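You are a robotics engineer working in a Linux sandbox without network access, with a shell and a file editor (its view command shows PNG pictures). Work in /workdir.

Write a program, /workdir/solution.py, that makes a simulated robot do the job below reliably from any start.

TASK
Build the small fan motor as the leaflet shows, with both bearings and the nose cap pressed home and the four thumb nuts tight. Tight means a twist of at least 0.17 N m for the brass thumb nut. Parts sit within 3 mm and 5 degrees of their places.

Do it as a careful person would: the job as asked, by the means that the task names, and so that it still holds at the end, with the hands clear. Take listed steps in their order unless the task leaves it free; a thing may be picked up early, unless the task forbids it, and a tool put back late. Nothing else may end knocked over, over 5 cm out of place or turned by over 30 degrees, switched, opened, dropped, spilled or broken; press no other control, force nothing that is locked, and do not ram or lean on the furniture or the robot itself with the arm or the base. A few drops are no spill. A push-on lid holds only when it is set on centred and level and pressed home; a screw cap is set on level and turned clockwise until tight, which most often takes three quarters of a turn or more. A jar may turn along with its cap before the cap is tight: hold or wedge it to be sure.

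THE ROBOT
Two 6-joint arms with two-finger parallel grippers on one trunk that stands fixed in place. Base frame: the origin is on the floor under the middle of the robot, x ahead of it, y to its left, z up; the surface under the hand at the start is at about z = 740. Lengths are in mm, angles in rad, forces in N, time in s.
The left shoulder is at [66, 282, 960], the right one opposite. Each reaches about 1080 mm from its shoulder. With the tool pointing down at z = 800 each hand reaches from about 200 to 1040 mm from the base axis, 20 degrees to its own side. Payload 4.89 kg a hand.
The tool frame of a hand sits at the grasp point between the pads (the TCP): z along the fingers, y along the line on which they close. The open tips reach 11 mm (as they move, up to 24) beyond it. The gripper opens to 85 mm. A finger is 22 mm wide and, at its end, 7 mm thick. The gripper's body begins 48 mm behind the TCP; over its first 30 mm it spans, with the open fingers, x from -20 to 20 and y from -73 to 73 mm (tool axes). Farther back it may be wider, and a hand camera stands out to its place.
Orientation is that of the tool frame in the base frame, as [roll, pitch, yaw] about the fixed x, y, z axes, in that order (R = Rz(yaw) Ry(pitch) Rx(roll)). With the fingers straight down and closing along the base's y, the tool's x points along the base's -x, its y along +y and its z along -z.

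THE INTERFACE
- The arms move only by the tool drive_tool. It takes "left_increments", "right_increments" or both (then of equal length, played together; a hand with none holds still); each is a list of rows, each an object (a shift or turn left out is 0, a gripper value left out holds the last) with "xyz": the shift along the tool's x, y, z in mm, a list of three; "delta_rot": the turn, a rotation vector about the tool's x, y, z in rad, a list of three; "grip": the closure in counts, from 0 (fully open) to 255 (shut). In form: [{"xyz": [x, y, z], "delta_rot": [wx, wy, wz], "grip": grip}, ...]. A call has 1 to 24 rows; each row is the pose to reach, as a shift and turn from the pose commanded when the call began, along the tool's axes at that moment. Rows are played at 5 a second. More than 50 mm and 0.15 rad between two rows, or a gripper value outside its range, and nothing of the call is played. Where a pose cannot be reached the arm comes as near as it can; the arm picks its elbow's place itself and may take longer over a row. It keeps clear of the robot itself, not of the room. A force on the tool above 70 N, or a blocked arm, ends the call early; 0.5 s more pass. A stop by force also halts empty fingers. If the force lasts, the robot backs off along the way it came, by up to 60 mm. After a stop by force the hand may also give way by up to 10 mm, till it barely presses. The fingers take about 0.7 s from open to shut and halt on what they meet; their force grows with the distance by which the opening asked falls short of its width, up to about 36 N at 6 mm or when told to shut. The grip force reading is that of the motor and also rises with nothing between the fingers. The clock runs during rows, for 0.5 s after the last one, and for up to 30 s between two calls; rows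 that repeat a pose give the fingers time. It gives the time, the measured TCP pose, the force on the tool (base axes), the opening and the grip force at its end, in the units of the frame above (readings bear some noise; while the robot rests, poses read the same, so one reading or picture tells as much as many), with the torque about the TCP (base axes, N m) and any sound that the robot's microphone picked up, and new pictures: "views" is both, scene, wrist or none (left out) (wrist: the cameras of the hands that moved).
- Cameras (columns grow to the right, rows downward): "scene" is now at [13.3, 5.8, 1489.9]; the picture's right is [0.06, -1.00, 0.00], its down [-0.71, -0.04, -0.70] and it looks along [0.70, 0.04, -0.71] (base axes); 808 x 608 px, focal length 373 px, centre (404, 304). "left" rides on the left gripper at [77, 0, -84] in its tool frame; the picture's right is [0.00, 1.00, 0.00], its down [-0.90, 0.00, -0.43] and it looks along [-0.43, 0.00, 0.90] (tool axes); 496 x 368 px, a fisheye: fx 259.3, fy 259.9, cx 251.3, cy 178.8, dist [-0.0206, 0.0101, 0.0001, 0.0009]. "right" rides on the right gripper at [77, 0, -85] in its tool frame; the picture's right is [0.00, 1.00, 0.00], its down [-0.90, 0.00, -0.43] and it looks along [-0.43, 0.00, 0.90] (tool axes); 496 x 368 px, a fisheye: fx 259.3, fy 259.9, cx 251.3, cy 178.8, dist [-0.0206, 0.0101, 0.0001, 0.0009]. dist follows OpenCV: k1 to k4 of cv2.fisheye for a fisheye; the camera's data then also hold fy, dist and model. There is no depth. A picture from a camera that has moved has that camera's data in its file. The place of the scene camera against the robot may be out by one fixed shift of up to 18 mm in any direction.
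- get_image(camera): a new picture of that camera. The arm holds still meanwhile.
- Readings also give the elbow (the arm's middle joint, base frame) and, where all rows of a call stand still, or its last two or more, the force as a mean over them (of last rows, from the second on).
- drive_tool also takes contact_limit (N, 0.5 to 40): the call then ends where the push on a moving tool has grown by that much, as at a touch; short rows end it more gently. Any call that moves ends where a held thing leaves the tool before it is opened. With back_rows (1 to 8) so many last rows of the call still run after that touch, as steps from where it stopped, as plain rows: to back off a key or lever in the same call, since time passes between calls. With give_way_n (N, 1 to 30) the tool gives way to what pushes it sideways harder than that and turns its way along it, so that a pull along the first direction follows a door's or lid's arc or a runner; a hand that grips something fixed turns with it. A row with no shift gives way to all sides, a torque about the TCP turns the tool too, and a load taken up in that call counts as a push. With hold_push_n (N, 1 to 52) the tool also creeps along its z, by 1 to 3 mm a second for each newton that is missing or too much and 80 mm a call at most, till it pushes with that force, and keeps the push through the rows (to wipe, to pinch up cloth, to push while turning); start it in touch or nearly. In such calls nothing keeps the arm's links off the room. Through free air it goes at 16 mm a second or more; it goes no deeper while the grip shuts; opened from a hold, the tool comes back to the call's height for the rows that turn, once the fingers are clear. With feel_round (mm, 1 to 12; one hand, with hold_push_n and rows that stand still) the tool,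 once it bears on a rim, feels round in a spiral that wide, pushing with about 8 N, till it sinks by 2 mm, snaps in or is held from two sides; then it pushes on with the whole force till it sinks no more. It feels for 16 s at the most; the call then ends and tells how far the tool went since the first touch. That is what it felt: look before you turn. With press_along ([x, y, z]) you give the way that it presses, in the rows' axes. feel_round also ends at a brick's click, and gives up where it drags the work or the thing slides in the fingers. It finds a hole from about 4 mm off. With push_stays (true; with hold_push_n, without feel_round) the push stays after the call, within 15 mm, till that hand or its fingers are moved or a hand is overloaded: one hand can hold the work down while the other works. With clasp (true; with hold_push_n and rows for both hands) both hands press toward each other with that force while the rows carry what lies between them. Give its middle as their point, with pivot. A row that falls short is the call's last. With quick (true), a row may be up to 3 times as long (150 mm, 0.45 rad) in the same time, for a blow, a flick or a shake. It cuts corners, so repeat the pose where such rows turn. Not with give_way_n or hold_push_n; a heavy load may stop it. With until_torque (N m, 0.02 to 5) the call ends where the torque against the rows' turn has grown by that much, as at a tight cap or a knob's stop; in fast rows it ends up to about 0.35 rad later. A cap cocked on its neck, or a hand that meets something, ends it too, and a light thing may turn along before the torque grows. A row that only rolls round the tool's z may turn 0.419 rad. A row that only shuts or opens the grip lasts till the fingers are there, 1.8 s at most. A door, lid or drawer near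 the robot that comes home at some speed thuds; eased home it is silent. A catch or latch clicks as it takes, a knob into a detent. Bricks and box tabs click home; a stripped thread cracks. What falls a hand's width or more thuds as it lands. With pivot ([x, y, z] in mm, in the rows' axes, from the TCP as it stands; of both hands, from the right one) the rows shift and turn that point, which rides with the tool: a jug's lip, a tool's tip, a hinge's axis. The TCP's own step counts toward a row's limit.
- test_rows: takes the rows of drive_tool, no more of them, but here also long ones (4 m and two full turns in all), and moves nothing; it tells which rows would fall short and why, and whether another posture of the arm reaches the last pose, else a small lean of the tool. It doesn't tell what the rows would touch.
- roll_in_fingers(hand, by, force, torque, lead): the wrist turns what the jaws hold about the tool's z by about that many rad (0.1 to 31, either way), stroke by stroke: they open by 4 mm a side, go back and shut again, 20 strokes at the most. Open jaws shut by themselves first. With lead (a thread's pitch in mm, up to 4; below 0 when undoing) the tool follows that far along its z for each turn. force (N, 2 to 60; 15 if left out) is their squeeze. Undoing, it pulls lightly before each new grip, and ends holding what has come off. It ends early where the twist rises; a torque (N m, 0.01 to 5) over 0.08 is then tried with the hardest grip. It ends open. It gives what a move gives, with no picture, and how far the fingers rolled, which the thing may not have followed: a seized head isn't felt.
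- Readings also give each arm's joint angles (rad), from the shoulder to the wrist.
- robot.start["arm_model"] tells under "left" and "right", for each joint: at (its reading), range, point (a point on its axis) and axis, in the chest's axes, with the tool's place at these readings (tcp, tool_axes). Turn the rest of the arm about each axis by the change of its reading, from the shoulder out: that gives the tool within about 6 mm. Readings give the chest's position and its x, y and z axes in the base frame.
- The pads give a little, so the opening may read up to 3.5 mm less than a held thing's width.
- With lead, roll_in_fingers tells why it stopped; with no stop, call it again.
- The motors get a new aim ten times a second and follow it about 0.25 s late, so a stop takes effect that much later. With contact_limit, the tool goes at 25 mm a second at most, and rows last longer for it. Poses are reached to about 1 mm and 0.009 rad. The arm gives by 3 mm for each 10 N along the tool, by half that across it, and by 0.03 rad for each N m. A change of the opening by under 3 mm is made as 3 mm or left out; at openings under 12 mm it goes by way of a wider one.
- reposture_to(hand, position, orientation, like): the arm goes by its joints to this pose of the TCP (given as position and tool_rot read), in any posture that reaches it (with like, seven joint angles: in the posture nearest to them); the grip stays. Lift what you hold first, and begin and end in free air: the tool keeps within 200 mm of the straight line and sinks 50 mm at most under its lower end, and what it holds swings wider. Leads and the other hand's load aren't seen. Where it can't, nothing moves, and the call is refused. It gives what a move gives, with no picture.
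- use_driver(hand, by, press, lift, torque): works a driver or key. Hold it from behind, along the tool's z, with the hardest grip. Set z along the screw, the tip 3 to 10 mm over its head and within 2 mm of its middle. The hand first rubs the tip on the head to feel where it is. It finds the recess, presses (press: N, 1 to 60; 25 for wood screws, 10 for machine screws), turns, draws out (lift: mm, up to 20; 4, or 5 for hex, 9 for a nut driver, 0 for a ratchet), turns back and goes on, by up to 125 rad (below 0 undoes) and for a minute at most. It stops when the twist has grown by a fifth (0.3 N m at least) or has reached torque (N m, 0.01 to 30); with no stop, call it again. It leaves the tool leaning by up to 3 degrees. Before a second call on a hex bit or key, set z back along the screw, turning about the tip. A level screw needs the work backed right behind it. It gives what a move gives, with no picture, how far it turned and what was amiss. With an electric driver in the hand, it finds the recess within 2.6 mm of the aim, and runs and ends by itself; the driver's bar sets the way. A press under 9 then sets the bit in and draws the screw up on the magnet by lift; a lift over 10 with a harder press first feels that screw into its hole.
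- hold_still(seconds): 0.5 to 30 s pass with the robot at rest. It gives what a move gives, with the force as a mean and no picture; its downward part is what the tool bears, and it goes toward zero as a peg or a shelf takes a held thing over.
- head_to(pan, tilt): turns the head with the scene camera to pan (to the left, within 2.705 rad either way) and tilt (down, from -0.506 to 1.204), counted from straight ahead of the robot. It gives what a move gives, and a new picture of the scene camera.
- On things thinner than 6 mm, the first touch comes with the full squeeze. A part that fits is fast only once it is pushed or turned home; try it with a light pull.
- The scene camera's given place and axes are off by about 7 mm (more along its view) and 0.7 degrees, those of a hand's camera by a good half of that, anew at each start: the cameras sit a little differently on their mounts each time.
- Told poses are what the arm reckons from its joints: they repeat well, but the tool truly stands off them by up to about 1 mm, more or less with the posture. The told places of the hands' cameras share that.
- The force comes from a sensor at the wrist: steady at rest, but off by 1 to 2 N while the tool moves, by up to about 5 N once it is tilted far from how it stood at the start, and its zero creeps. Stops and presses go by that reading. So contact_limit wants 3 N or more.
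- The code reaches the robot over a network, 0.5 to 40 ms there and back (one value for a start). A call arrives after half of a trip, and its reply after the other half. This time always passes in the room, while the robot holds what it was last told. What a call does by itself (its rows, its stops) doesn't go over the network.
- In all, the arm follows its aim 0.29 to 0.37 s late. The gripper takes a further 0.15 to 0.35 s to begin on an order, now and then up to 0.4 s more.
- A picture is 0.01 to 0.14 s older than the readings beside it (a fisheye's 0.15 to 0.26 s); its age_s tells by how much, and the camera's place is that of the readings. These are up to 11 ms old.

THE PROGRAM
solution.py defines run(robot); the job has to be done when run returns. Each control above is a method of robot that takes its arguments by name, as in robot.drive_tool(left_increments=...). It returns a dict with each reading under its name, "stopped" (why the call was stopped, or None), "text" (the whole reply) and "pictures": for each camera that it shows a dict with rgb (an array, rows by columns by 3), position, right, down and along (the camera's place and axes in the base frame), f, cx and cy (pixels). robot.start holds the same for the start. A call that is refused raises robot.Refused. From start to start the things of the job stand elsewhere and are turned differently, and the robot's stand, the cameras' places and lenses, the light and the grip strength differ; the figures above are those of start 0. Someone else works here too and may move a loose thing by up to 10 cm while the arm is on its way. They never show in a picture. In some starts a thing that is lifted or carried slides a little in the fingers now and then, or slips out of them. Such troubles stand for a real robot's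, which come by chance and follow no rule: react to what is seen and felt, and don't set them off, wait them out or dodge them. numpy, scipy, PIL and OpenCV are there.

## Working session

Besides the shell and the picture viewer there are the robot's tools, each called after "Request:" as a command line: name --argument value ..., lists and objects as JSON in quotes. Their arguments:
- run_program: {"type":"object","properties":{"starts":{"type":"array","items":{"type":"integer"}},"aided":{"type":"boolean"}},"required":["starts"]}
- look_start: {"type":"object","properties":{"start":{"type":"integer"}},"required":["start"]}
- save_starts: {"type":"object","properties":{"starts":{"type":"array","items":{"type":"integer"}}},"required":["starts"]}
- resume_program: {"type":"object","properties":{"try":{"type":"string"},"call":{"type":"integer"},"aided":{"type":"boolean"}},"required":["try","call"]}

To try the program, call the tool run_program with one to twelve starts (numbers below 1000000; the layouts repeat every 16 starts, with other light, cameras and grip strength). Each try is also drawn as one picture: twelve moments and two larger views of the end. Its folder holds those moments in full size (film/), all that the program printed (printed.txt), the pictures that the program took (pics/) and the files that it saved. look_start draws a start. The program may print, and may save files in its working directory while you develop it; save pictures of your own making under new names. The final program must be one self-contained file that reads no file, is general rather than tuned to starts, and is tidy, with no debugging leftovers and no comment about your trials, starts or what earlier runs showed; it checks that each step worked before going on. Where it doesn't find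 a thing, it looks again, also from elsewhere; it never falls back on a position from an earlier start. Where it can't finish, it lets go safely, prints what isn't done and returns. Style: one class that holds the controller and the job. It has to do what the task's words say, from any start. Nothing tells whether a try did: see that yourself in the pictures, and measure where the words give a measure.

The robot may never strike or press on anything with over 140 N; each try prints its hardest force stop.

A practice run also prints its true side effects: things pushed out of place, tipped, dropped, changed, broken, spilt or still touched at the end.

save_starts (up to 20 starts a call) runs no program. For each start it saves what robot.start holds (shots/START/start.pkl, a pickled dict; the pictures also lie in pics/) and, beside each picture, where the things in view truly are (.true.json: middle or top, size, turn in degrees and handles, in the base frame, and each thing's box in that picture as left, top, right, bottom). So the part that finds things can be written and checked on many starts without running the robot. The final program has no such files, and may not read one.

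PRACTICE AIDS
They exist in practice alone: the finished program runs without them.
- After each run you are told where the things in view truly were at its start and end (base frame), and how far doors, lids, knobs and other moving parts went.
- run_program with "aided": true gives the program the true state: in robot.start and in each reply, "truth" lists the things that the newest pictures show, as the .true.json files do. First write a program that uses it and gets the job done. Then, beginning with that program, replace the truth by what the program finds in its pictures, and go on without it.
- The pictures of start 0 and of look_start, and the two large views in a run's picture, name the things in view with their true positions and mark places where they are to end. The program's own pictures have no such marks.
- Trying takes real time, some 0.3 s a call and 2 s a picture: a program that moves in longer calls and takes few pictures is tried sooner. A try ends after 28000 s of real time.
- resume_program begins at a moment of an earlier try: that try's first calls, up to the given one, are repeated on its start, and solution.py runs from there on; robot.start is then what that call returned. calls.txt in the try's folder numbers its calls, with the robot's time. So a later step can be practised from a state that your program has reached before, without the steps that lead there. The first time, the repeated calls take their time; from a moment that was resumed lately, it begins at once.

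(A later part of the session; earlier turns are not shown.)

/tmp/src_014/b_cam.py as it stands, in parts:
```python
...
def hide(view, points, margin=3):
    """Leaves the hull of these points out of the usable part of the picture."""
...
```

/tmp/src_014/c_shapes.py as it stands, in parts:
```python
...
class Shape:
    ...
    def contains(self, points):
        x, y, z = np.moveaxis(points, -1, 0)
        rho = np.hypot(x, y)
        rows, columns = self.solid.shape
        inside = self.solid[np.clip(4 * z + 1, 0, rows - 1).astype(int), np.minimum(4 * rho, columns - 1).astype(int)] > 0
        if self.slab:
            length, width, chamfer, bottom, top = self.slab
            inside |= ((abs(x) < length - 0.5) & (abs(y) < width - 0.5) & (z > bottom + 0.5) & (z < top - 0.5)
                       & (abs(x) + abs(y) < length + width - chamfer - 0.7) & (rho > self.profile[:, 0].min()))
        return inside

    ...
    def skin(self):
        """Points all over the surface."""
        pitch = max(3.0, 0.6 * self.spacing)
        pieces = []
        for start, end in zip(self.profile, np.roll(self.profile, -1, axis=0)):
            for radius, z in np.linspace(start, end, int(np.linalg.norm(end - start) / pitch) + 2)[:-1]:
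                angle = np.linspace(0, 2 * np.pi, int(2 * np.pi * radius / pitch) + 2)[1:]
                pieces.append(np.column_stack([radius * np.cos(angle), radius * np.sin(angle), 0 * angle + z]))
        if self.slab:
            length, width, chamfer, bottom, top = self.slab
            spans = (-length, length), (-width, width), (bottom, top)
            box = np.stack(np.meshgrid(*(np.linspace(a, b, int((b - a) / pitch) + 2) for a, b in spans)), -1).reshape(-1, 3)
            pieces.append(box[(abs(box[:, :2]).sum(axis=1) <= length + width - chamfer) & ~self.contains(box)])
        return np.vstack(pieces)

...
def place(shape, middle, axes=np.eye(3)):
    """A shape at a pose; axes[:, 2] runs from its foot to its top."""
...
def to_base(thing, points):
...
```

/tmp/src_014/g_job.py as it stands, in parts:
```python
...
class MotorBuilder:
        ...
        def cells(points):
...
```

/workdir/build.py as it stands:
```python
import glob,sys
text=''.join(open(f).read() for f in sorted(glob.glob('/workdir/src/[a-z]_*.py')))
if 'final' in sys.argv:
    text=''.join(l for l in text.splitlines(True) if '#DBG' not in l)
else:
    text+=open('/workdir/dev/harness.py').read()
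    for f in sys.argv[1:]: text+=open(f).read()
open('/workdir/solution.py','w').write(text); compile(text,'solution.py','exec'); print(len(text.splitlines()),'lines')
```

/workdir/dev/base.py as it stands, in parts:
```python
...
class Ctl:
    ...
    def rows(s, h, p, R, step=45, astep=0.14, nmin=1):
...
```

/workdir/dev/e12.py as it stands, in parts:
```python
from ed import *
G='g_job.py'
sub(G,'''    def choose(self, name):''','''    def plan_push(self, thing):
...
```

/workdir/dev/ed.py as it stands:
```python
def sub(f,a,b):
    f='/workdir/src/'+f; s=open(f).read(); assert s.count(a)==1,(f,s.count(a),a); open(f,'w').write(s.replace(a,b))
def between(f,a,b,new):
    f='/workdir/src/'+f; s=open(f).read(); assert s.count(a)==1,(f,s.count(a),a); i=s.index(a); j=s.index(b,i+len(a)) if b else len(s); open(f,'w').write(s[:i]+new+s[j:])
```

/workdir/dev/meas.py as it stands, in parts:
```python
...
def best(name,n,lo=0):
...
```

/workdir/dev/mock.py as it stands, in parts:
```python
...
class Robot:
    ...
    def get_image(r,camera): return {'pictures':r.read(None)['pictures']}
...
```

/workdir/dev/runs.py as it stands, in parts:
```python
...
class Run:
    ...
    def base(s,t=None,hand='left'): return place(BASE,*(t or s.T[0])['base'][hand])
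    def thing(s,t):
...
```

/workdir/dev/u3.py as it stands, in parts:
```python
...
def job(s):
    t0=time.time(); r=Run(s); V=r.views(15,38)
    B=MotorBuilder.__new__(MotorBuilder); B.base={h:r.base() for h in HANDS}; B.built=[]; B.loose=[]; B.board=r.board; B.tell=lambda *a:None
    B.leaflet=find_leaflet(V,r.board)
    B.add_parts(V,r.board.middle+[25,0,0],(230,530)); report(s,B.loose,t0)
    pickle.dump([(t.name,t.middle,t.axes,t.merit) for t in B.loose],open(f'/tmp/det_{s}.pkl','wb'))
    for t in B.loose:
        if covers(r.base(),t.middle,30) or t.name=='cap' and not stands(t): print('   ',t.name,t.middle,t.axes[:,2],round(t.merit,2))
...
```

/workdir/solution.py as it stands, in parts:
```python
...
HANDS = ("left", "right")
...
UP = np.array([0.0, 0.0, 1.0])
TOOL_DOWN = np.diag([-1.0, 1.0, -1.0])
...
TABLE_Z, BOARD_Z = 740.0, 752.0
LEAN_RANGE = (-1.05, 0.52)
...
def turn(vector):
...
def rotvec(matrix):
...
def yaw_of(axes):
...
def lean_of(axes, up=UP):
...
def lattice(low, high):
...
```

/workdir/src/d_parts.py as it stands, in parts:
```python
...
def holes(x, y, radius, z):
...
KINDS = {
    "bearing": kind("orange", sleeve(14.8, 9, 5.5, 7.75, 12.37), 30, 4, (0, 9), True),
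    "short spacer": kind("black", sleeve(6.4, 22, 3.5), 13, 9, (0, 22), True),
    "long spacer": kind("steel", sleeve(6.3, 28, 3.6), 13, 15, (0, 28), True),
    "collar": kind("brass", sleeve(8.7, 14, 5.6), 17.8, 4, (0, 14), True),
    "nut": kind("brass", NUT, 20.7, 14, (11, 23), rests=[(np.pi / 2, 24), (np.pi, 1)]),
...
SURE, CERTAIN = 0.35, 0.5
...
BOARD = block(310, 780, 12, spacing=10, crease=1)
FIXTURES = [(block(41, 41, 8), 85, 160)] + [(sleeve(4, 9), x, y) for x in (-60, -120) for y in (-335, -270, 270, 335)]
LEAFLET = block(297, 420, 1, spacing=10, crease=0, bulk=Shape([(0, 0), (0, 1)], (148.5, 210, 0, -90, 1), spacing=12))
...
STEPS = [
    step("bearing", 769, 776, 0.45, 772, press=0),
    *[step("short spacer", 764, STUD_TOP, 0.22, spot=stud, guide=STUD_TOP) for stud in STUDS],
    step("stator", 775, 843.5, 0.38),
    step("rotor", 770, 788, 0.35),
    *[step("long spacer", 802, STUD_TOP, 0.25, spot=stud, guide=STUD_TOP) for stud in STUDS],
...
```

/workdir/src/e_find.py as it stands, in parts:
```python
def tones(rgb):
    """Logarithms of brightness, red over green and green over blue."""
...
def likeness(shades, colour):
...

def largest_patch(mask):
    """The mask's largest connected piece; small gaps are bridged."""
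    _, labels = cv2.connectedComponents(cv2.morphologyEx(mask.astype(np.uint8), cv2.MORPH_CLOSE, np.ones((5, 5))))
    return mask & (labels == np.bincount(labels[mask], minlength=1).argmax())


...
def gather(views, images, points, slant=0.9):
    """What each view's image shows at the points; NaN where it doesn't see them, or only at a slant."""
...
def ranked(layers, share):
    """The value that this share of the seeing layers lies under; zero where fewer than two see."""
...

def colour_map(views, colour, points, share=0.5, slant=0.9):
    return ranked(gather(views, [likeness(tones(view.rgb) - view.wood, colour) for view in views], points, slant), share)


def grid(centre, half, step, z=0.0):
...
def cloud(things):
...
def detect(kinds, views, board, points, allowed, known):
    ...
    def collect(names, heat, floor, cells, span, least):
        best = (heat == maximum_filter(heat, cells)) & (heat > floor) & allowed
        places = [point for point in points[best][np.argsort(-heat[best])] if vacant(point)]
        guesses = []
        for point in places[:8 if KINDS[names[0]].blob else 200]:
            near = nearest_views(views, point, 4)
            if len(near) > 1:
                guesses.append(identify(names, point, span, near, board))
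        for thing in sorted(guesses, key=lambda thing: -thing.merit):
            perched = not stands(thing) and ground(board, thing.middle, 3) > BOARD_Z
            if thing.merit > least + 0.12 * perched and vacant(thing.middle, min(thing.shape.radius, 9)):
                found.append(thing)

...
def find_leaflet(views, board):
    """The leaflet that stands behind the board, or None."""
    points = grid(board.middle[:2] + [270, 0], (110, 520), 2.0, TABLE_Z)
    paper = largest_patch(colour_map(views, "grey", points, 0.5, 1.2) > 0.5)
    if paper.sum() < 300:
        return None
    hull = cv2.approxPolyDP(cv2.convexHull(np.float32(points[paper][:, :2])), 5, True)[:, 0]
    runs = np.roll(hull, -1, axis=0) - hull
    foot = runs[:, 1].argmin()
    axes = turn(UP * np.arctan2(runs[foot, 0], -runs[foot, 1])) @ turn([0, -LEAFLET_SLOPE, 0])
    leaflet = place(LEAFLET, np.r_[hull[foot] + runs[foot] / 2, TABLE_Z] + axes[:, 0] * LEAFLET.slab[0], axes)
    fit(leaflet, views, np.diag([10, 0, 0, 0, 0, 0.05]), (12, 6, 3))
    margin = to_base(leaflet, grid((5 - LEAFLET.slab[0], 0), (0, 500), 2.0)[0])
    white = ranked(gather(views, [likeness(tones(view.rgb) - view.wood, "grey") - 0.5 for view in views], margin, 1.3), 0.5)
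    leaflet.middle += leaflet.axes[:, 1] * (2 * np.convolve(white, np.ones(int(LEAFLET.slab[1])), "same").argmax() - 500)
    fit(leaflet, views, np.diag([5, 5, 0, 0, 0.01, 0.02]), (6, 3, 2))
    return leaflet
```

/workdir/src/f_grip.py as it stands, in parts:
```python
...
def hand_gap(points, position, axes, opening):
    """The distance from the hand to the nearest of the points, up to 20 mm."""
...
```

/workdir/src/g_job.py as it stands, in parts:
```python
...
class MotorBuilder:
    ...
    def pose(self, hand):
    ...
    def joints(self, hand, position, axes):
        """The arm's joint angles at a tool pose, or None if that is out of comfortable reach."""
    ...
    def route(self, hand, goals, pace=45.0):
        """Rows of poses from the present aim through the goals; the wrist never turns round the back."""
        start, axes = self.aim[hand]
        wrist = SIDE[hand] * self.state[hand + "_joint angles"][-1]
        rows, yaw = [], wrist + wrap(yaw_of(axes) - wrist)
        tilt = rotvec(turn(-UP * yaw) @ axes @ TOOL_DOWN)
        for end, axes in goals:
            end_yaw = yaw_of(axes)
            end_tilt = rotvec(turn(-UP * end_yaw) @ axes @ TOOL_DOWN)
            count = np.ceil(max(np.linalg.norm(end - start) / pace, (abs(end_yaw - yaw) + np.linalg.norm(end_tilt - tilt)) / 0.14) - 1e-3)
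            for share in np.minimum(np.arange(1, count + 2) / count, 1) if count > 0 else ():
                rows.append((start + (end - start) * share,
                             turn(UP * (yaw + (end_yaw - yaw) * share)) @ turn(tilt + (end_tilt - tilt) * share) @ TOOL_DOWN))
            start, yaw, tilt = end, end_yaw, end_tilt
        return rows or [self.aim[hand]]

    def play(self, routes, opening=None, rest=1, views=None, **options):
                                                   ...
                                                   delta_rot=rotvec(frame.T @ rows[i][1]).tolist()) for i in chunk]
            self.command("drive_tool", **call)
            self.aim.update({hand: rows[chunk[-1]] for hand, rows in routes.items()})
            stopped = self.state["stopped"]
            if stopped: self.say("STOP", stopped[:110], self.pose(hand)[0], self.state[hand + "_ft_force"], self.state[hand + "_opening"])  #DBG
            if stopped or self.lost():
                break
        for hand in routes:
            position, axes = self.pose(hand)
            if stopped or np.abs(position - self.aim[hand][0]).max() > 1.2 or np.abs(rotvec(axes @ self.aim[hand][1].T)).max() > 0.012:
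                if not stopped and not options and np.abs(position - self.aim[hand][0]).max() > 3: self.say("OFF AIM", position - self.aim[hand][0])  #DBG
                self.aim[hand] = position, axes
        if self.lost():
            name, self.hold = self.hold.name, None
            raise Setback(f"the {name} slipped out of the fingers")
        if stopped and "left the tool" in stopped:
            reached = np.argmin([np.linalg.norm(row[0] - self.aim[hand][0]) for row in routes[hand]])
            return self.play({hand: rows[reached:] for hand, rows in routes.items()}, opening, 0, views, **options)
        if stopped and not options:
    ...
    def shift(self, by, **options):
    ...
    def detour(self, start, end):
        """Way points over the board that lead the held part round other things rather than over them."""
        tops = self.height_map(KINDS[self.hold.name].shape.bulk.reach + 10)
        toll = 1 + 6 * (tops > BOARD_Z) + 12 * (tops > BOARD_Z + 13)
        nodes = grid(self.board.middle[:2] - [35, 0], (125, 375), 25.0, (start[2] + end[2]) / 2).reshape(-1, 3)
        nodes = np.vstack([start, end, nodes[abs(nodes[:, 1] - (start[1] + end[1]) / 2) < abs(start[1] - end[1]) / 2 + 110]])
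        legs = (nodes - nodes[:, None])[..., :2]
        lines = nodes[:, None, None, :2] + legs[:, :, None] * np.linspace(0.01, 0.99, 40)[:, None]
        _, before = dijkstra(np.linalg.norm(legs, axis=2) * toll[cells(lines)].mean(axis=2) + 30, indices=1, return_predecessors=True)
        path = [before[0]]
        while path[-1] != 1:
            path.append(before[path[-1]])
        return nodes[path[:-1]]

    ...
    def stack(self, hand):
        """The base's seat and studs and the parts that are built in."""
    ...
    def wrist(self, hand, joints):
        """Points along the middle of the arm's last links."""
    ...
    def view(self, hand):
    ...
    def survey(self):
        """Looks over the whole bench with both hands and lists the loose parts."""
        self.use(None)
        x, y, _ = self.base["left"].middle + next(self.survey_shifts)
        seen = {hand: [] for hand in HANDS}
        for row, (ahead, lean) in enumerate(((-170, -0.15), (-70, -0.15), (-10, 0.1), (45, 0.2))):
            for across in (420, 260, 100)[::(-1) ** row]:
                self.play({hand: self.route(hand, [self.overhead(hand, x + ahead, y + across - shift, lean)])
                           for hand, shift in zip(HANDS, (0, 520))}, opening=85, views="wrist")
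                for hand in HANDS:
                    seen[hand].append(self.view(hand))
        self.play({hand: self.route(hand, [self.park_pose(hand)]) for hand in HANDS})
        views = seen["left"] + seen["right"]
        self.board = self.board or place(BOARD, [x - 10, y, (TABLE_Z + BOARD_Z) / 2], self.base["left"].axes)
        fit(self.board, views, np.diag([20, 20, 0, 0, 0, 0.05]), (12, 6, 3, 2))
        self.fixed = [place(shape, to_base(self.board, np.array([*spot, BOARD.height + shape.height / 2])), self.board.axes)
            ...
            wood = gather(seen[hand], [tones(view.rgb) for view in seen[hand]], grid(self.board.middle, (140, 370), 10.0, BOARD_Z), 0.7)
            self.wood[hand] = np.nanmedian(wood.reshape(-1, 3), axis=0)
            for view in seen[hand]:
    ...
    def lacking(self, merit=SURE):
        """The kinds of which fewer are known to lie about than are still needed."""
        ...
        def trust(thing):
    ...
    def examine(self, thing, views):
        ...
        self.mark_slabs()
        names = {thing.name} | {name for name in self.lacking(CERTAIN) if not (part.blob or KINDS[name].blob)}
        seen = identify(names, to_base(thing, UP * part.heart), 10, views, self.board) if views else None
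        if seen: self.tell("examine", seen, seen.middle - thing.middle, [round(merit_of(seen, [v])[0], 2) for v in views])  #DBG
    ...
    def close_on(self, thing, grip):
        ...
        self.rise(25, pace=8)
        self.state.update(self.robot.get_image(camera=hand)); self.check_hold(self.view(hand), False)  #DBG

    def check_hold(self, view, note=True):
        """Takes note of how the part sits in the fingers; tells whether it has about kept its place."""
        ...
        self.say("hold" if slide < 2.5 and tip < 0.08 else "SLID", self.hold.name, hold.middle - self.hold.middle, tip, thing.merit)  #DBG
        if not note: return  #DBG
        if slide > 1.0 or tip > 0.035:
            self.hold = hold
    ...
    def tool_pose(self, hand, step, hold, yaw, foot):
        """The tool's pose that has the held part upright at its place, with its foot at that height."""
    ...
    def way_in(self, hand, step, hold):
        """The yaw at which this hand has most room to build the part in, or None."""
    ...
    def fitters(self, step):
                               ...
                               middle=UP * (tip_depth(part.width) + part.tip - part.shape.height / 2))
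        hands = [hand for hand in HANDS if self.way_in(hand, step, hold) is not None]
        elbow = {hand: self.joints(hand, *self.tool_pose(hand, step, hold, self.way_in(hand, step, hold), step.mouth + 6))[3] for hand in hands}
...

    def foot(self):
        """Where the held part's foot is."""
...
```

```bash
cd /workdir/dev; grep -n "slabs" *.py | cut -c1-220; sed -i 's/B.board=r.board; B.tell/B.board=r.board; B.fixed=r.fixed; B.tell/' u3.py; sed -n 1,200p mock.py | cut -c1-230
```

```text
e10.py:34:    for slab in board.slabs:
e10.py:75:            perched = not stands(thing) and covers(board.slabs[0], thing.middle, 3)
e11.py:69:        self.board.slabs = [self.fixed[0], self.base["left"]]
runs.py:15:        if s.T: s.fixed=[place(sh,to_base(s.board,np.array([*sp,BOARD.height+sh.height/2])),s.board.axes) for sh,*sp in FIXTURES]; s.board.slabs=[(s.fixed[0],760.),(s.base(),BASE_TOP)]
t15.py:10:    B.board.slabs=[B.fixed[0],B.base['left']]
w3.py:14:r=Run('014_start39'); B=builder(r,152); B.mark_slabs()
w4.py:3:    r=Run(run); B=builder(r,n); B.loose=[t for t in B.loose if np.linalg.norm(t.middle-P)>15]; B.mark_slabs()
w5.py:2:r=Run('014_start39'); B=builder(r,152); P=[887,-222,755]; B.loose=[t for t in B.loose if np.linalg.norm(t.middle-P)>15]; B.mark_slabs()
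"""Control-flow smoke test: kinematic robot, stubbed vision, random troubles."""
import sys,os,copy,pickle,re
import numpy as np
src=open('/workdir/solution.py').read()
os.chdir('/tmp'); exec(compile(src,'solution.py','exec'))
sys.path.insert(0,'/workdir/dev')
from model1 import MODEL
D={**pickle.load(open('/workdir/dev/D0.pkl','rb')),**pickle.load(open('/workdir/dev/D1.pkl','rb'))}
s=int(sys.argv[1]); P=float(sys.argv[2]); rng=np.random.default_rng(s+int(sys.argv[3]) if len(sys.argv)>3 else s); d=D[s]
PIC=pickle.load(open('/workdir/runs/012_start6/views.pkl','rb'))['pic']; PIC['rgb']=cv2.imdecode(PIC['rgb'],1)
def mk(n,m,a,me=0.7):
    t=place(KINDS[n].shape,m,a); t.name=n; t.merit=me; return t
WORLD=[mk(*t) for t in d['T'] if t[3]>0.37]
class Refused(Exception): pass
class Robot:
    Refused=Refused
    def __init__(r):
        r.pose={h:[np.array([640,SIDE[h]*280,1020.]),tool_axes(0)] for h in HANDS}; r.open={h:85. for h in HANDS}; r.t=0; r.held=None; r.rolled=0
        r.start=dict(r.read(None),arm_model=MODEL)
    def read(r,stopped):
        o={'chest position':[.1,.1,959.9],'chest axes':np.eye(3).tolist(),'time_s':r.t,'stopped':stopped,'text':'','pictures':{'scene':None}}
        for h in HANDS:
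            p,a=r.pose[h]
            o.update({h+'_position':p.tolist(),h+'_tool_rot':Rotation.from_matrix(a).as_euler('xyz').tolist(),h+'_joint angles':[0]*6+[SIDE[h]*yaw_of(a)],h+'_opening':r.open[h],h+'_ft_force':[0,0,0],h+'_finger_force':0})
            o['pictures'][h]=dict(PIC,position=(p+a@CAMERA_IN_TOOL).tolist(),right=(a@[0,1,0]).tolist(),down=(a@[-.9,0,-.43]).tolist(),along=(a@[-.43,0,.9]).tolist())
        return o
    def get_image(r,camera): return {'pictures':r.read(None)['pictures']}
    def hold_still(r,seconds): return r.read(None)
    def drive_tool(r,views=None,contact_limit=None,**kw):
        stopped=None
        for h in HANDS:
            rows=kw.get(h+'_increments')
            if not rows: continue
            assert 1<=len(rows)<=24
            p0,a0=r.pose[h]; lp,la=p0,a0
            for row in rows:
                p=p0+a0@row['xyz']; a=a0@turn(row['delta_rot'])
                assert np.linalg.norm(p-lp)<=50 and np.linalg.norm(rotvec(a@la.T))<=0.15,(p-lp,rotvec(a@la.T))
                lp,la=p,a; r.pose[h]=[p,a]; r.t+=0.2
                if B.joints(h,p,a) is None and solve_joints(MODEL[h],p-[0,0,960],a) is None: print('UNREACHABLE',p,yaw_of(a),lean_of(a))
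                if 'grip' in row:
                    assert 0<=row['grip']<=255
                    o=85-row['grip']/3
                    if r.held and o>r.held[1]:
                        t=carried(r.held[2],p,a); t.merit=.7; r.held=None
                        if np.abs(t.middle[:2]-d['b']).max()>60:
                            if abs(t.axes[2,2])>0.9: t.axes=turn(np.cross(t.axes[:,2],UP*np.sign(t.axes[2,2])))@t.axes
                            WORLD.append(t)
                    if o==0 and not r.held:
                        for t in WORLD:
                            if np.linalg.norm((t.middle-p)[:2])<45 and abs(((t.middle-p)@a)[1])<2:
                                H=hold_on(t,p,a); r.held=(h,H.width,H); WORLD[:]=[u for u in WORLD if u is not t]; break
                    r.open[h]=r.held[1] if r.held and r.held[0]==h else o
                if r.held and not contact_limit and rng.random()<P/60 and np.abs(p[:2]-d['b']).max()>90 and r.held[2].name!='rotor':
                    t=mk(r.held[2].name,[p[0],p[1],0],np.eye(3)); t.middle[2]=752+low_point(t); WORLD.append(t); r.held=None; r.open[h]=0
                    return r.read('the held thing left the tool')
                if contact_limit:
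                    if r.held and carried(r.held[2],p,a).middle[2]-low_point(carried(r.held[2],p,a))<752 or rng.random()<P/25: stopped='touch'
                    if not r.held and r.open[h]<15 and B.built and p[2]-tip_depth(r.open[h])<B.built[-1].home+KINDS[B.built[-1].name].shape.height+1: stopped='touch'
                    if r.held and np.abs(p[:2]-d['b']).max()<50:
                        gone=STEPS[len(B.built)].rest-to_base(carried(r.held[2],p,a),np.zeros(3))[2]
                        if gone>0: stopped='touch'; r.pose[h][0]=p+UP*gone
                    if stopped: break
        return r.read(stopped)
    def roll_in_fingers(r,**kw):
        r.rolled+=1; return dict(r.read('the twist at the wrist rose to the torque asked for' if r.rolled%18==0 else None),**{'fingers rolled':2.1,'strokes':5})
green_places=lambda pic:[np.r_[d['b'],762]]
guess_base=lambda views,near:place(BASE,[*d['b'],757])
def fit(thing,views,*a):
    if thing.shape is BOARD: thing.middle,thing.axes=d['board']
    return 0.9 if rng.random()>P/4 or thing.shape is not BASE else 0.35
find_leaflet=lambda v,b:place(LEAFLET,*d['lf'])
def detect(kinds,views,board,points,allowed,known):
    lo,hi=points.reshape(-1,3).min(0),points.reshape(-1,3).max(0)
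    return [mk(t.name,t.middle,t.axes,t.merit) for t in WORLD if (t.middle[:2]>lo[:2]).all() and (t.middle[:2]<hi[:2]).all() and all(np.linalg.norm(k.middle-t.middle)>8 for k in known)]
def merit_of(thing,views,shifts=np.zeros((1,3))):
    there=any(np.linalg.norm(t.middle-thing.middle)<12 for t in WORLD) or (np.abs(thing.middle[:2]-d['b']).max()<40 and rng.random()>P/2)
    return np.full(len(shifts),0.7*there)
def identify(names,xy,span,views,board):
    t=min(WORLD,key=lambda t:np.linalg.norm((t.middle-xy)[:2]))
    return mk(t.name,t.middle,t.axes,0.7) if np.linalg.norm((t.middle-xy)[:2])<14 else mk(names[0],xy,np.eye(3),0.1)
def seen_hold(hold,p,a,view):
    H=R.held[2]
    if rng.random()<P/3: H.middle=H.middle+[rng.normal()*2,0,3*rng.random()]; H.axes=turn([0,rng.normal()*.1,0])@H.axes
    t=carried(H,p,a); t.merit=.5; return t
B=None; R=Robot(); B=MotorBuilder(R); B.keep=lambda *a:None
B.work(); print('t',R.t)
```

```bash
cd /workdir/dev; sed -i "s/B.board.slabs=\[B.fixed\[0\],B.base\['left'\]\]/B.board.slabs=[(B.fixed[0],760.),(B.base['left'],BASE_TOP)]/" t15.py; python3 - <<'E'
from ed import *
sub('g_job.py','''        names = {thing.name} | {name for name in self.lacking(CERTAIN) if not (part.blob or KINDS[name].blob)}
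''','''        names = [name for name in KINDS if name == thing.name
                 or name in self.lacking(CERTAIN) and not (part.blob or KINDS[name].blob)]
''')
sub('g_job.py','''        self.state.update(self.robot.get_image(camera=hand)); self.check_hold(self.view(hand), False)  #DBG
''','')
sub('g_job.py','def check_hold(self, view, note=True):','def check_hold(self, view):')
sub('g_job.py','''        if not note: return  #DBG
''','')
E
cd ..; grep -n -v "#DBG" src/*.py | awk -F: '{l=$0; sub(/^[^:]*:[^:]*:/,"",l); if (length(l)>120) print $1":"$2":"length(l)": "l}' | sed 's/src\///'
```

```text
b_cam.py:42:122:         hide(view, (box[:, None, None] + np.linspace(0, 1, 4)[:, None] * (box - box[:, None])[:, :, None]).reshape(-1, 3))
c_shapes.py:30:122:         inside = self.solid[np.clip(4 * z + 1, 0, rows - 1).astype(int), np.minimum(4 * rho, columns - 1).astype(int)] > 0
c_shapes.py:49:124:             box = np.stack(np.meshgrid(*(np.linspace(a, b, int((b - a) / pitch) + 2) for a, b in spans)), -1).reshape(-1, 3)
c_shapes.py:179:122:             step = np.linalg.solve(rows.T @ (rows * trust[:, None]) + np.eye(len(step)), rows.T @ (misses * trust) - gone)
c_shapes.py:197:123:         total += grain.reshape(len(shifts), -1) @ (np.stack([x * x - y * y, 2 * x * y], axis=1) * weights[:, None]).ravel()
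d_parts.py:36:126:                 (25, 35.5), (23, 32), (23, 26.5), (21.4, 26.5)], (39.7, 39.7, 5.9, 10.5, 26.5), holes(31, 31, 3.5, 26.5), 3.5)
e_find.py:51:121:     return ranked(gather(views, [likeness(tones(view.rgb) - view.wood, colour) for view in views], points, slant), share)
e_find.py:55:121:     x, y = np.meshgrid(*(c + np.arange(-(h // step), h // step + 1) * step for c, h in zip(centre, half)), indexing="ij")
e_find.py:234:128:     _, _, stats, centres = cv2.connectedComponentsWithStats(cv2.morphologyEx(np.uint8(green), cv2.MORPH_CLOSE, np.ones((5, 5))))
e_find.py:264:124:     white = ranked(gather(views, [likeness(tones(view.rgb) - view.wood, "grey") - 0.5 for view in views], margin, 1.3), 0.5)
e_find.py:265:121:     leaflet.middle += leaflet.axes[:, 1] * (2 * np.convolve(white, np.ones(int(LEAFLET.slab[1])), "same").argmax() - 500)
f_grip.py:13:122:     hold = SimpleNamespace(name=thing.name, middle=(thing.middle - position) @ axes * [1, 0, 1], axes=axes.T @ thing.axes,
f_grip.py:65:128:     return [axes for axes in options if abs(yaw_of(axes)) < 2.4 and LEAN_RANGE[0] - 0.03 < lean_of(axes) < LEAN_RANGE[1] + 0.05]
g_job.py:63:138:             count = np.ceil(max(np.linalg.norm(end - start) / pace, (abs(end_yaw - yaw) + np.linalg.norm(end_tilt - tilt)) / 0.14) - 1e-3)
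g_job.py:66:126:                              turn(UP * (yaw + (end_yaw - yaw) * share)) @ turn(tilt + (end_tilt - tilt) * share) @ TOOL_DOWN))
g_job.py:89:135:             if stopped or np.abs(position - self.aim[hand][0]).max() > 1.2 or np.abs(rotvec(axes @ self.aim[hand][1].T)).max() > 0.012:
g_job.py:131:121:             wrist = self.wrist(self.hand, self.joints(self.hand, position, axes))[:, None] + lattice([-50] * 3, [50] * 3)
g_job.py:141:125:         nodes = np.vstack([start, end, nodes[abs(nodes[:, 1] - (start[1] + end[1]) / 2) < abs(start[1] - end[1]) / 2 + 110]])
g_job.py:144:134:         _, before = dijkstra(np.linalg.norm(legs, axis=2) * toll[cells(lines)].mean(axis=2) + 30, indices=1, return_predecessors=True)
g_job.py:201:129:         return cloud([self.base[hand], *self.stack(hand), *self.fixed, *loose] + [self.leaflet] * bool(leaflet and self.leaflet))
g_job.py:295:124:         self.fixed = [place(shape, to_base(self.board, np.array([*spot, BOARD.height + shape.height / 2])), self.board.axes)
g_job.py:298:136:             wood = gather(seen[hand], [tones(view.rgb) for view in seen[hand]], grid(self.board.middle, (140, 370), 10.0, BOARD_Z), 0.7)
g_job.py:399:122:                     best = SimpleNamespace(**dict(vars(grip), cost=cost, opening=opening, position=position, hover=hover))
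g_job.py:423:122:             if start[2] + tips[:, 2].min() < thing.middle[2] + 2 and all(hand_gap(points, p, axes, 0) > 2 for p in stops):
g_job.py:534:121:         slide, tip = np.linalg.norm(hold.middle - self.hold.middle), np.linalg.norm(rotvec(hold.axes @ self.hold.axes.T))
g_job.py:621:144:         elbow = {hand: self.joints(hand, *self.tool_pose(hand, step, hold, self.way_in(hand, step, hold), step.mouth + 6))[3] for hand in hands}
g_job.py:660:123:                 self.shift(np.clip(0.15 * np.array(self.state[self.hand + "_ft_force"]), -0.8, 0.8) * [1, 1, 0] + UP * 1.5)
g_job.py:826:126:             self.flaws.append(f"{trouble}; still to be built in: " + ", ".join(step.name for step in STEPS[len(self.built):]))
```

```bash
cd /workdir/dev; python3 - <<'E'
from ed import *
sub('b_cam.py','''        hide(view, (box[:, None, None] + np.linspace(0, 1, 4)[:, None] * (box - box[:, None])[:, :, None]).reshape(-1, 3))
''','''        lines = box[:, None, None] + np.linspace(0, 1, 4)[:, None] * (box - box[:, None])[:, :, None]
        hide(view, lines.reshape(-1, 3))
''')
sub('c_shapes.py','''        rows, columns = self.solid.shape
        inside = self.solid[np.clip(4 * z + 1, 0, rows - 1).astype(int), np.minimum(4 * rho, columns - 1).astype(int)] > 0
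''','''        rows, columns = np.clip(4 * z + 1, 0, len(self.solid) - 1), np.minimum(4 * rho, self.solid.shape[1] - 1)
        inside = self.solid[rows.astype(int), columns.astype(int)] > 0
''')
sub('c_shapes.py','''            spans = (-length, length), (-width, width), (bottom, top)
            box = np.stack(np.meshgrid(*(np.linspace(a, b, int((b - a) / pitch) + 2) for a, b in spans)), -1).reshape(-1, 3)
''','''            spans = (-length, length), (-width, width), (bottom, top)
            ticks = [np.linspace(low, high, int((high - low) / pitch) + 2) for low, high in spans]
            box = np.stack(np.meshgrid(*ticks), -1).reshape(-1, 3)
''')
sub('c_shapes.py','''            step = np.linalg.solve(rows.T @ (rows * trust[:, None]) + np.eye(len(step)), rows.T @ (misses * trust) - gone)
''','''            stiffness = rows.T @ (rows * trust[:, None]) + np.eye(len(step))
            step = np.linalg.solve(stiffness, rows.T @ (misses * trust) - gone)
''')
sub('c_shapes.py','''        total += grain.reshape(len(shifts), -1) @ (np.stack([x * x - y * y, 2 * x * y], axis=1) * weights[:, None]).ravel()
''','''        wanted = np.stack([x * x - y * y, 2 * x * y], axis=1) * weights[:, None]
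        total += grain.reshape(len(shifts), -1) @ wanted.ravel()
''')
sub('d_parts.py','''(21.4, 26.5)], (39.7, 39.7, 5.9, 10.5, 26.5), holes(31, 31, 3.5, 26.5), 3.5)''','''(21.4, 26.5)],
               (39.7, 39.7, 5.9, 10.5, 26.5), holes(31, 31, 3.5, 26.5), 3.5)''')
sub('e_find.py','''    return ranked(gather(views, [likeness(tones(view.rgb) - view.wood, colour) for view in views], points, slant), share)
''','''    images = [likeness(tones(view.rgb) - view.wood, colour) - offset for view in views]
    return ranked(gather(views, images, points, slant), 0.5)
''')
sub('e_find.py','def colour_map(views, colour, points, share=0.5, slant=0.9):','def colour_map(views, colour, points, slant=0.9, offset=0.0):')
sub('e_find.py','colour_map(views, "grey", points, 0.5, 1.2)','colour_map(views, "grey", points, 1.2)')
sub('e_find.py','''    white = ranked(gather(views, [likeness(tones(view.rgb) - view.wood, "grey") - 0.5 for view in views], margin, 1.3), 0.5)
    leaflet.middle += leaflet.axes[:, 1] * (2 * np.convolve(white, np.ones(int(LEAFLET.slab[1])), "same").argmax() - 500)
''','''    white = np.convolve(colour_map(views, "grey", margin, 1.3, 0.5), np.ones(int(LEAFLET.slab[1])), "same")
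    leaflet.middle += leaflet.axes[:, 1] * (2 * white.argmax() - 500)
''')
sub('e_find.py','''    x, y = np.meshgrid(*(c + np.arange(-(h // step), h // step + 1) * step for c, h in zip(centre, half)), indexing="ij")
''','''    ticks = [middle + np.arange(-(reach // step), reach // step + 1) * step for middle, reach in zip(centre, half)]
    x, y = np.meshgrid(*ticks, indexing="ij")
''')
sub('e_find.py','''    _, _, stats, centres = cv2.connectedComponentsWithStats(cv2.morphologyEx(np.uint8(green), cv2.MORPH_CLOSE, np.ones((5, 5))))
''','''    _, _, stats, centres = cv2.connectedComponentsWithStats(bridged(green))
''')
sub('e_find.py','''def largest_patch(mask):
    """The mask's largest connected piece; small gaps are bridged."""
    _, labels = cv2.connectedComponents(cv2.morphologyEx(mask.astype(np.uint8), cv2.MORPH_CLOSE, np.ones((5, 5))))
''','''def bridged(mask):
    return cv2.morphologyEx(np.uint8(mask), cv2.MORPH_CLOSE, np.ones((5, 5)))


def largest_patch(mask):
    _, labels = cv2.connectedComponents(bridged(mask))
''')
sub('f_grip.py','''    hold = SimpleNamespace(name=thing.name, middle=(thing.middle - position) @ axes * [1, 0, 1], axes=axes.T @ thing.axes,
                           width=''','''    hold = SimpleNamespace(name=thing.name, middle=(thing.middle - position) @ axes * [1, 0, 1],
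                           axes=axes.T @ thing.axes, width=''')
sub('f_grip.py','''    return [axes for axes in options if abs(yaw_of(axes)) < 2.4 and LEAN_RANGE[0] - 0.03 < lean_of(axes) < LEAN_RANGE[1] + 0.05]
''','''    low, high = LEAN_RANGE
    return [axes for axes in options if abs(yaw_of(axes)) < 2.4 and low - 0.03 < lean_of(axes) < high + 0.05]
''')
between('g_job.py','''            count = np.ceil(max(np.linalg.norm(end - start)''','''            start, yaw, tilt = end''','''            angle = abs(end_yaw - yaw) + np.linalg.norm(end_tilt - tilt)
            count = np.ceil(max(np.linalg.norm(end - start) / pace, angle / 0.14) - 1e-3)
            for share in np.minimum(np.arange(1, count + 2) / count, 1) if count > 0 else ():
                turned = turn(UP * (yaw + (end_yaw - yaw) * share)) @ turn(tilt + (end_tilt - tilt) * share)
                rows.append((start + (end - start) * share, turned @ TOOL_DOWN))
''')
sub('g_job.py','''            position, axes = self.pose(hand)
            if stopped or np.abs(position - self.aim[hand][0]).max() > 1.2 or np.abs(rotvec(axes @ self.aim[hand][1].T)).max() > 0.012:
''','''            (position, axes), (origin, frame) = self.pose(hand), self.aim[hand]
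            if stopped or np.abs(position - origin).max() > 1.2 or np.abs(rotvec(axes @ frame.T)).max() > 0.012:
''')
sub('g_job.py','''            wrist = self.wrist(self.hand, self.joints(self.hand, position, axes))[:, None] + lattice([-50] * 3, [50] * 3)
            points = np.vstack([position + body @ axes.T, *wrist])
''','''            wrist = self.wrist(self.hand, self.joints(self.hand, position, axes))
            points = np.vstack([position + body @ axes.T, *(lattice(point - 50, point + 50) for point in wrist)])
''')
between('g_job.py','''        nodes = grid(self.board.middle[:2] - [35, 0]''','''        path = [before[0]]''','''        middle = (start + end) / 2
        nodes = grid(self.board.middle[:2] - [35, 0], (125, 375), 25.0, middle[2]).reshape(-1, 3)
        nodes = np.vstack([start, end, nodes[abs(nodes[:, 1] - middle[1]) < abs(start[1] - middle[1]) + 110]])
        legs = (nodes - nodes[:, None])[..., :2]
        lines = nodes[:, None, None, :2] + legs[:, :, None] * np.linspace(0.01, 0.99, 40)[:, None]
        costs = np.linalg.norm(legs, axis=2) * toll[cells(lines)].mean(axis=2) + 30
        _, before = dijkstra(costs, indices=1, return_predecessors=True)
''')
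sub('g_job.py','''        return cloud([self.base[hand], *self.stack(hand), *self.fixed, *loose] + [self.leaflet] * bool(leaflet and self.leaflet))
''','''        card = [self.leaflet] if leaflet and self.leaflet else []
        return cloud([self.base[hand], *self.stack(hand), *self.fixed, *loose, *card])
''')
between('g_job.py','''        self.fixed = [place(shape, to_base(self.board''','''            self.wood[hand] = np''','''        self.fixed = [place(shape, to_base(self.board, np.r_[x, y, BOARD.height + shape.height / 2]), self.board.axes)
                      for shape, x, y in FIXTURES]
        points = grid(self.board.middle, (140, 370), 10.0, BOARD_Z)
        for hand in HANDS:
            wood = gather(seen[hand], [tones(view.rgb) for view in seen[hand]], points, 0.7)
''')
sub('g_job.py','''                    best = SimpleNamespace(**dict(vars(grip), cost=cost, opening=opening, position=position, hover=hover))
''','''                    best = SimpleNamespace(**vars(grip), opening=opening, position=position, hover=hover)
                    best.cost = cost
''')
sub('g_job.py','''            if start[2] + tips[:, 2].min() < thing.middle[2] + 2 and all(hand_gap(points, p, axes, 0) > 2 for p in stops):
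''','''            low = start[2] + tips[:, 2].min() < thing.middle[2] + 2
            if low and all(hand_gap(points, stop, axes, 0) > 2 for stop in stops):
''')
sub('g_job.py','''        slide, tip = np.linalg.norm(hold.middle - self.hold.middle), np.linalg.norm(rotvec(hold.axes @ self.hold.axes.T))
''','''        slide = np.linalg.norm(hold.middle - self.hold.middle)
        tip = np.linalg.norm(rotvec(hold.axes @ self.hold.axes.T))
''')
between('g_job.py','''        hands = [hand for hand in HANDS if self.way_in(hand, step, hold) is not None]''','''    def foot(self):''','''        yaws = {hand: self.way_in(hand, step, hold) for hand in HANDS}
        elbows = {hand: self.joints(hand, *self.tool_pose(hand, step, hold, yaw, step.mouth + 6))[3]
                  for hand, yaw in yaws.items() if yaw is not None}
        return [hand for hand, bend in elbows.items() if bend > min(0.45, max(elbows.values()) - 0.01)]

''')
sub('g_job.py','''                self.shift(np.clip(0.15 * np.array(self.state[self.hand + "_ft_force"]), -0.8, 0.8) * [1, 1, 0] + UP * 1.5)
''','''                push = np.array(self.state[self.hand + "_ft_force"]) * [1, 1, 0]
                self.shift(np.clip(0.15 * push, -0.8, 0.8) + UP * 1.5)
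''')
sub('g_job.py','''            self.flaws.append(f"{trouble}; still to be built in: " + ", ".join(step.name for step in STEPS[len(self.built):]))
''','''            rest = ", ".join(step.name for step in STEPS[len(self.built):])
            self.flaws.append(f"{trouble}; still to be built in: {rest}")
''')
E
cd ..; python3 build.py final; awk 'length>120' solution.py; python3 -m pyflakes solution.py 2>&1 | head; python3 build.py; cd dev; (python3 u3.py 014_start39 014_start41 014_start36 014_start35 > /tmp/a.txt 2>&1 &  python3 u3.py 013_start42 014_start47 013_start45 014_start40 > /tmp/b.txt 2>&1; wait); cat /tmp/a.txt /tmp/b.txt
```

```text
1682 lines
python3.13: No module named pyflakes
1777 lines
014_start39 86  beari:0.7|0.39x1 short:0.73|0.32x1 long :0.44|0.26x5 colla:0.76 nut:0.6 cap:0.84 fan:0.59 stato:0.7 plate:0.83 rotor:0.63
014_start41 82  beari:0.61|0.41x1 short:0.58 long :0.62|0.31x3 colla:0.79 nut:0.74 cap:0.82|0.27x1 fan:0.56 stato:0.72 plate:0.84 rotor:0.64
    cap [786.81 380.26 752.59] [-0.98 -0.04 -0.19] 0.27
014_start36 80  beari:0.71 short:0.69 long :0.58|0.3x2 colla:0.76 nut:0.55 cap:0.82 fan:0.57 stato:0.72 plate:0.84 rotor:0.59
014_start35 75  beari:0.73|0.38x1 short:0.68 long :0.55|0.33x5 colla:0.63 nut:0.73 cap:0.61 fan:0.56 stato:0.7 plate:0.85 rotor:0.59
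    cap [ 829.99 -244.45  751.41] [ 0.55 -0.03 -0.84] 0.61
013_start42 82  beari:0.53 short:0.6 long :0.67|0.3x3 colla:0.72 nut:0.77 cap:0.8 fan:0.55 stato:0.69 plate:0.86 rotor:0.61
014_start47 81  beari:0.8|0.37x1 short:0.69 long :0.61|0.32x5 colla:0.74 nut:0.67 cap:0.83 fan:0.57 stato:0.66 plate:0.81 rotor:0.57
013_start45 81  beari:0.81 short:0.72 long :0.67|0.31x6 colla:0.77 nut:0.74 cap:0.69 fan:0.55 stato:0.69 plate:0.66 rotor:0.53
    cap [ 865.29 -137.08  750.8 ] [-1.   -0.08  0.  ] 0.69
014_start40 87  beari:0.54 short:0.54 long :0.67|0.33x4 colla:0.76 nut:0.69 cap:0.72 fan:0.58 stato:0.69 plate:0.83 rotor:0.56
    cap [ 817.3  -313.01  752.24] [-0.18  0.01  0.98] 0.72
```

```bash
cd /workdir/dev; sed -i 's/least + 0.12 \* perched/least + 0.15 * perched/' ../src/e_find.py; cd ..; python3 build.py; cd dev; (timeout 500 python3 mock.py 21 0.15 2 2>&1 | tail -5; grep -E "SETBACK|PUSH|Trace|Error" /tmp/log.txt | cut -c1-160 | head -30; grep " fly " /tmp/log.txt | head -5 | cut -c1-220); timeout 300 python3 v5.py 1
```

```text
1777 lines
The motor is built.
t 1069.400000000106
c0 v0 t551 r21 SETBACK the long spacer slipped out of the fingers
c0 v0 t617 r23 SETBACK the plate slipped out of the fingers
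c0 v0 t99 r7 fly [811. 811. 811. 811. 818. 893. 893. 893.] 16 ([705. 189.] [ 710. -121.] [ 710. -121.])
c0 v0 t140 r8 fly [819. 817. 817. 852. 852. 899.] 30 ([790. 193.] [715.  54.] [615. -71.] [ 615. -146.] [ 679. -152.] [ 679. -152.])
c0 v0 t180 r9 fly [817. 817. 817. 817. 817. 899.] 24 ([571. 256.] [665. 254.] [741. -90.] [741. -90.])
c0 v0 t222 r11 fly [817. 817. 817. 817. 817. 899.] 24 ([790. 217.] [740. 154.] [679. -90.] [679. -90.])
c0 v0 t264 r12 fly [809. 816. 820. 821. 821. 818.] 24 ([649. 303.] [684. 194.] [684. 194.])
25 10 long spacer base [ 85. -36.   1.] [ 1.  -0.3  0. ] 17.1 ('right', array([28., 48.,  0.]), np.float64(-1.5), np.float64(-0.6))
30 4 short spacer base [-74. -56.   1.] [-0.9  0.3  0. ] 30.5 None
```

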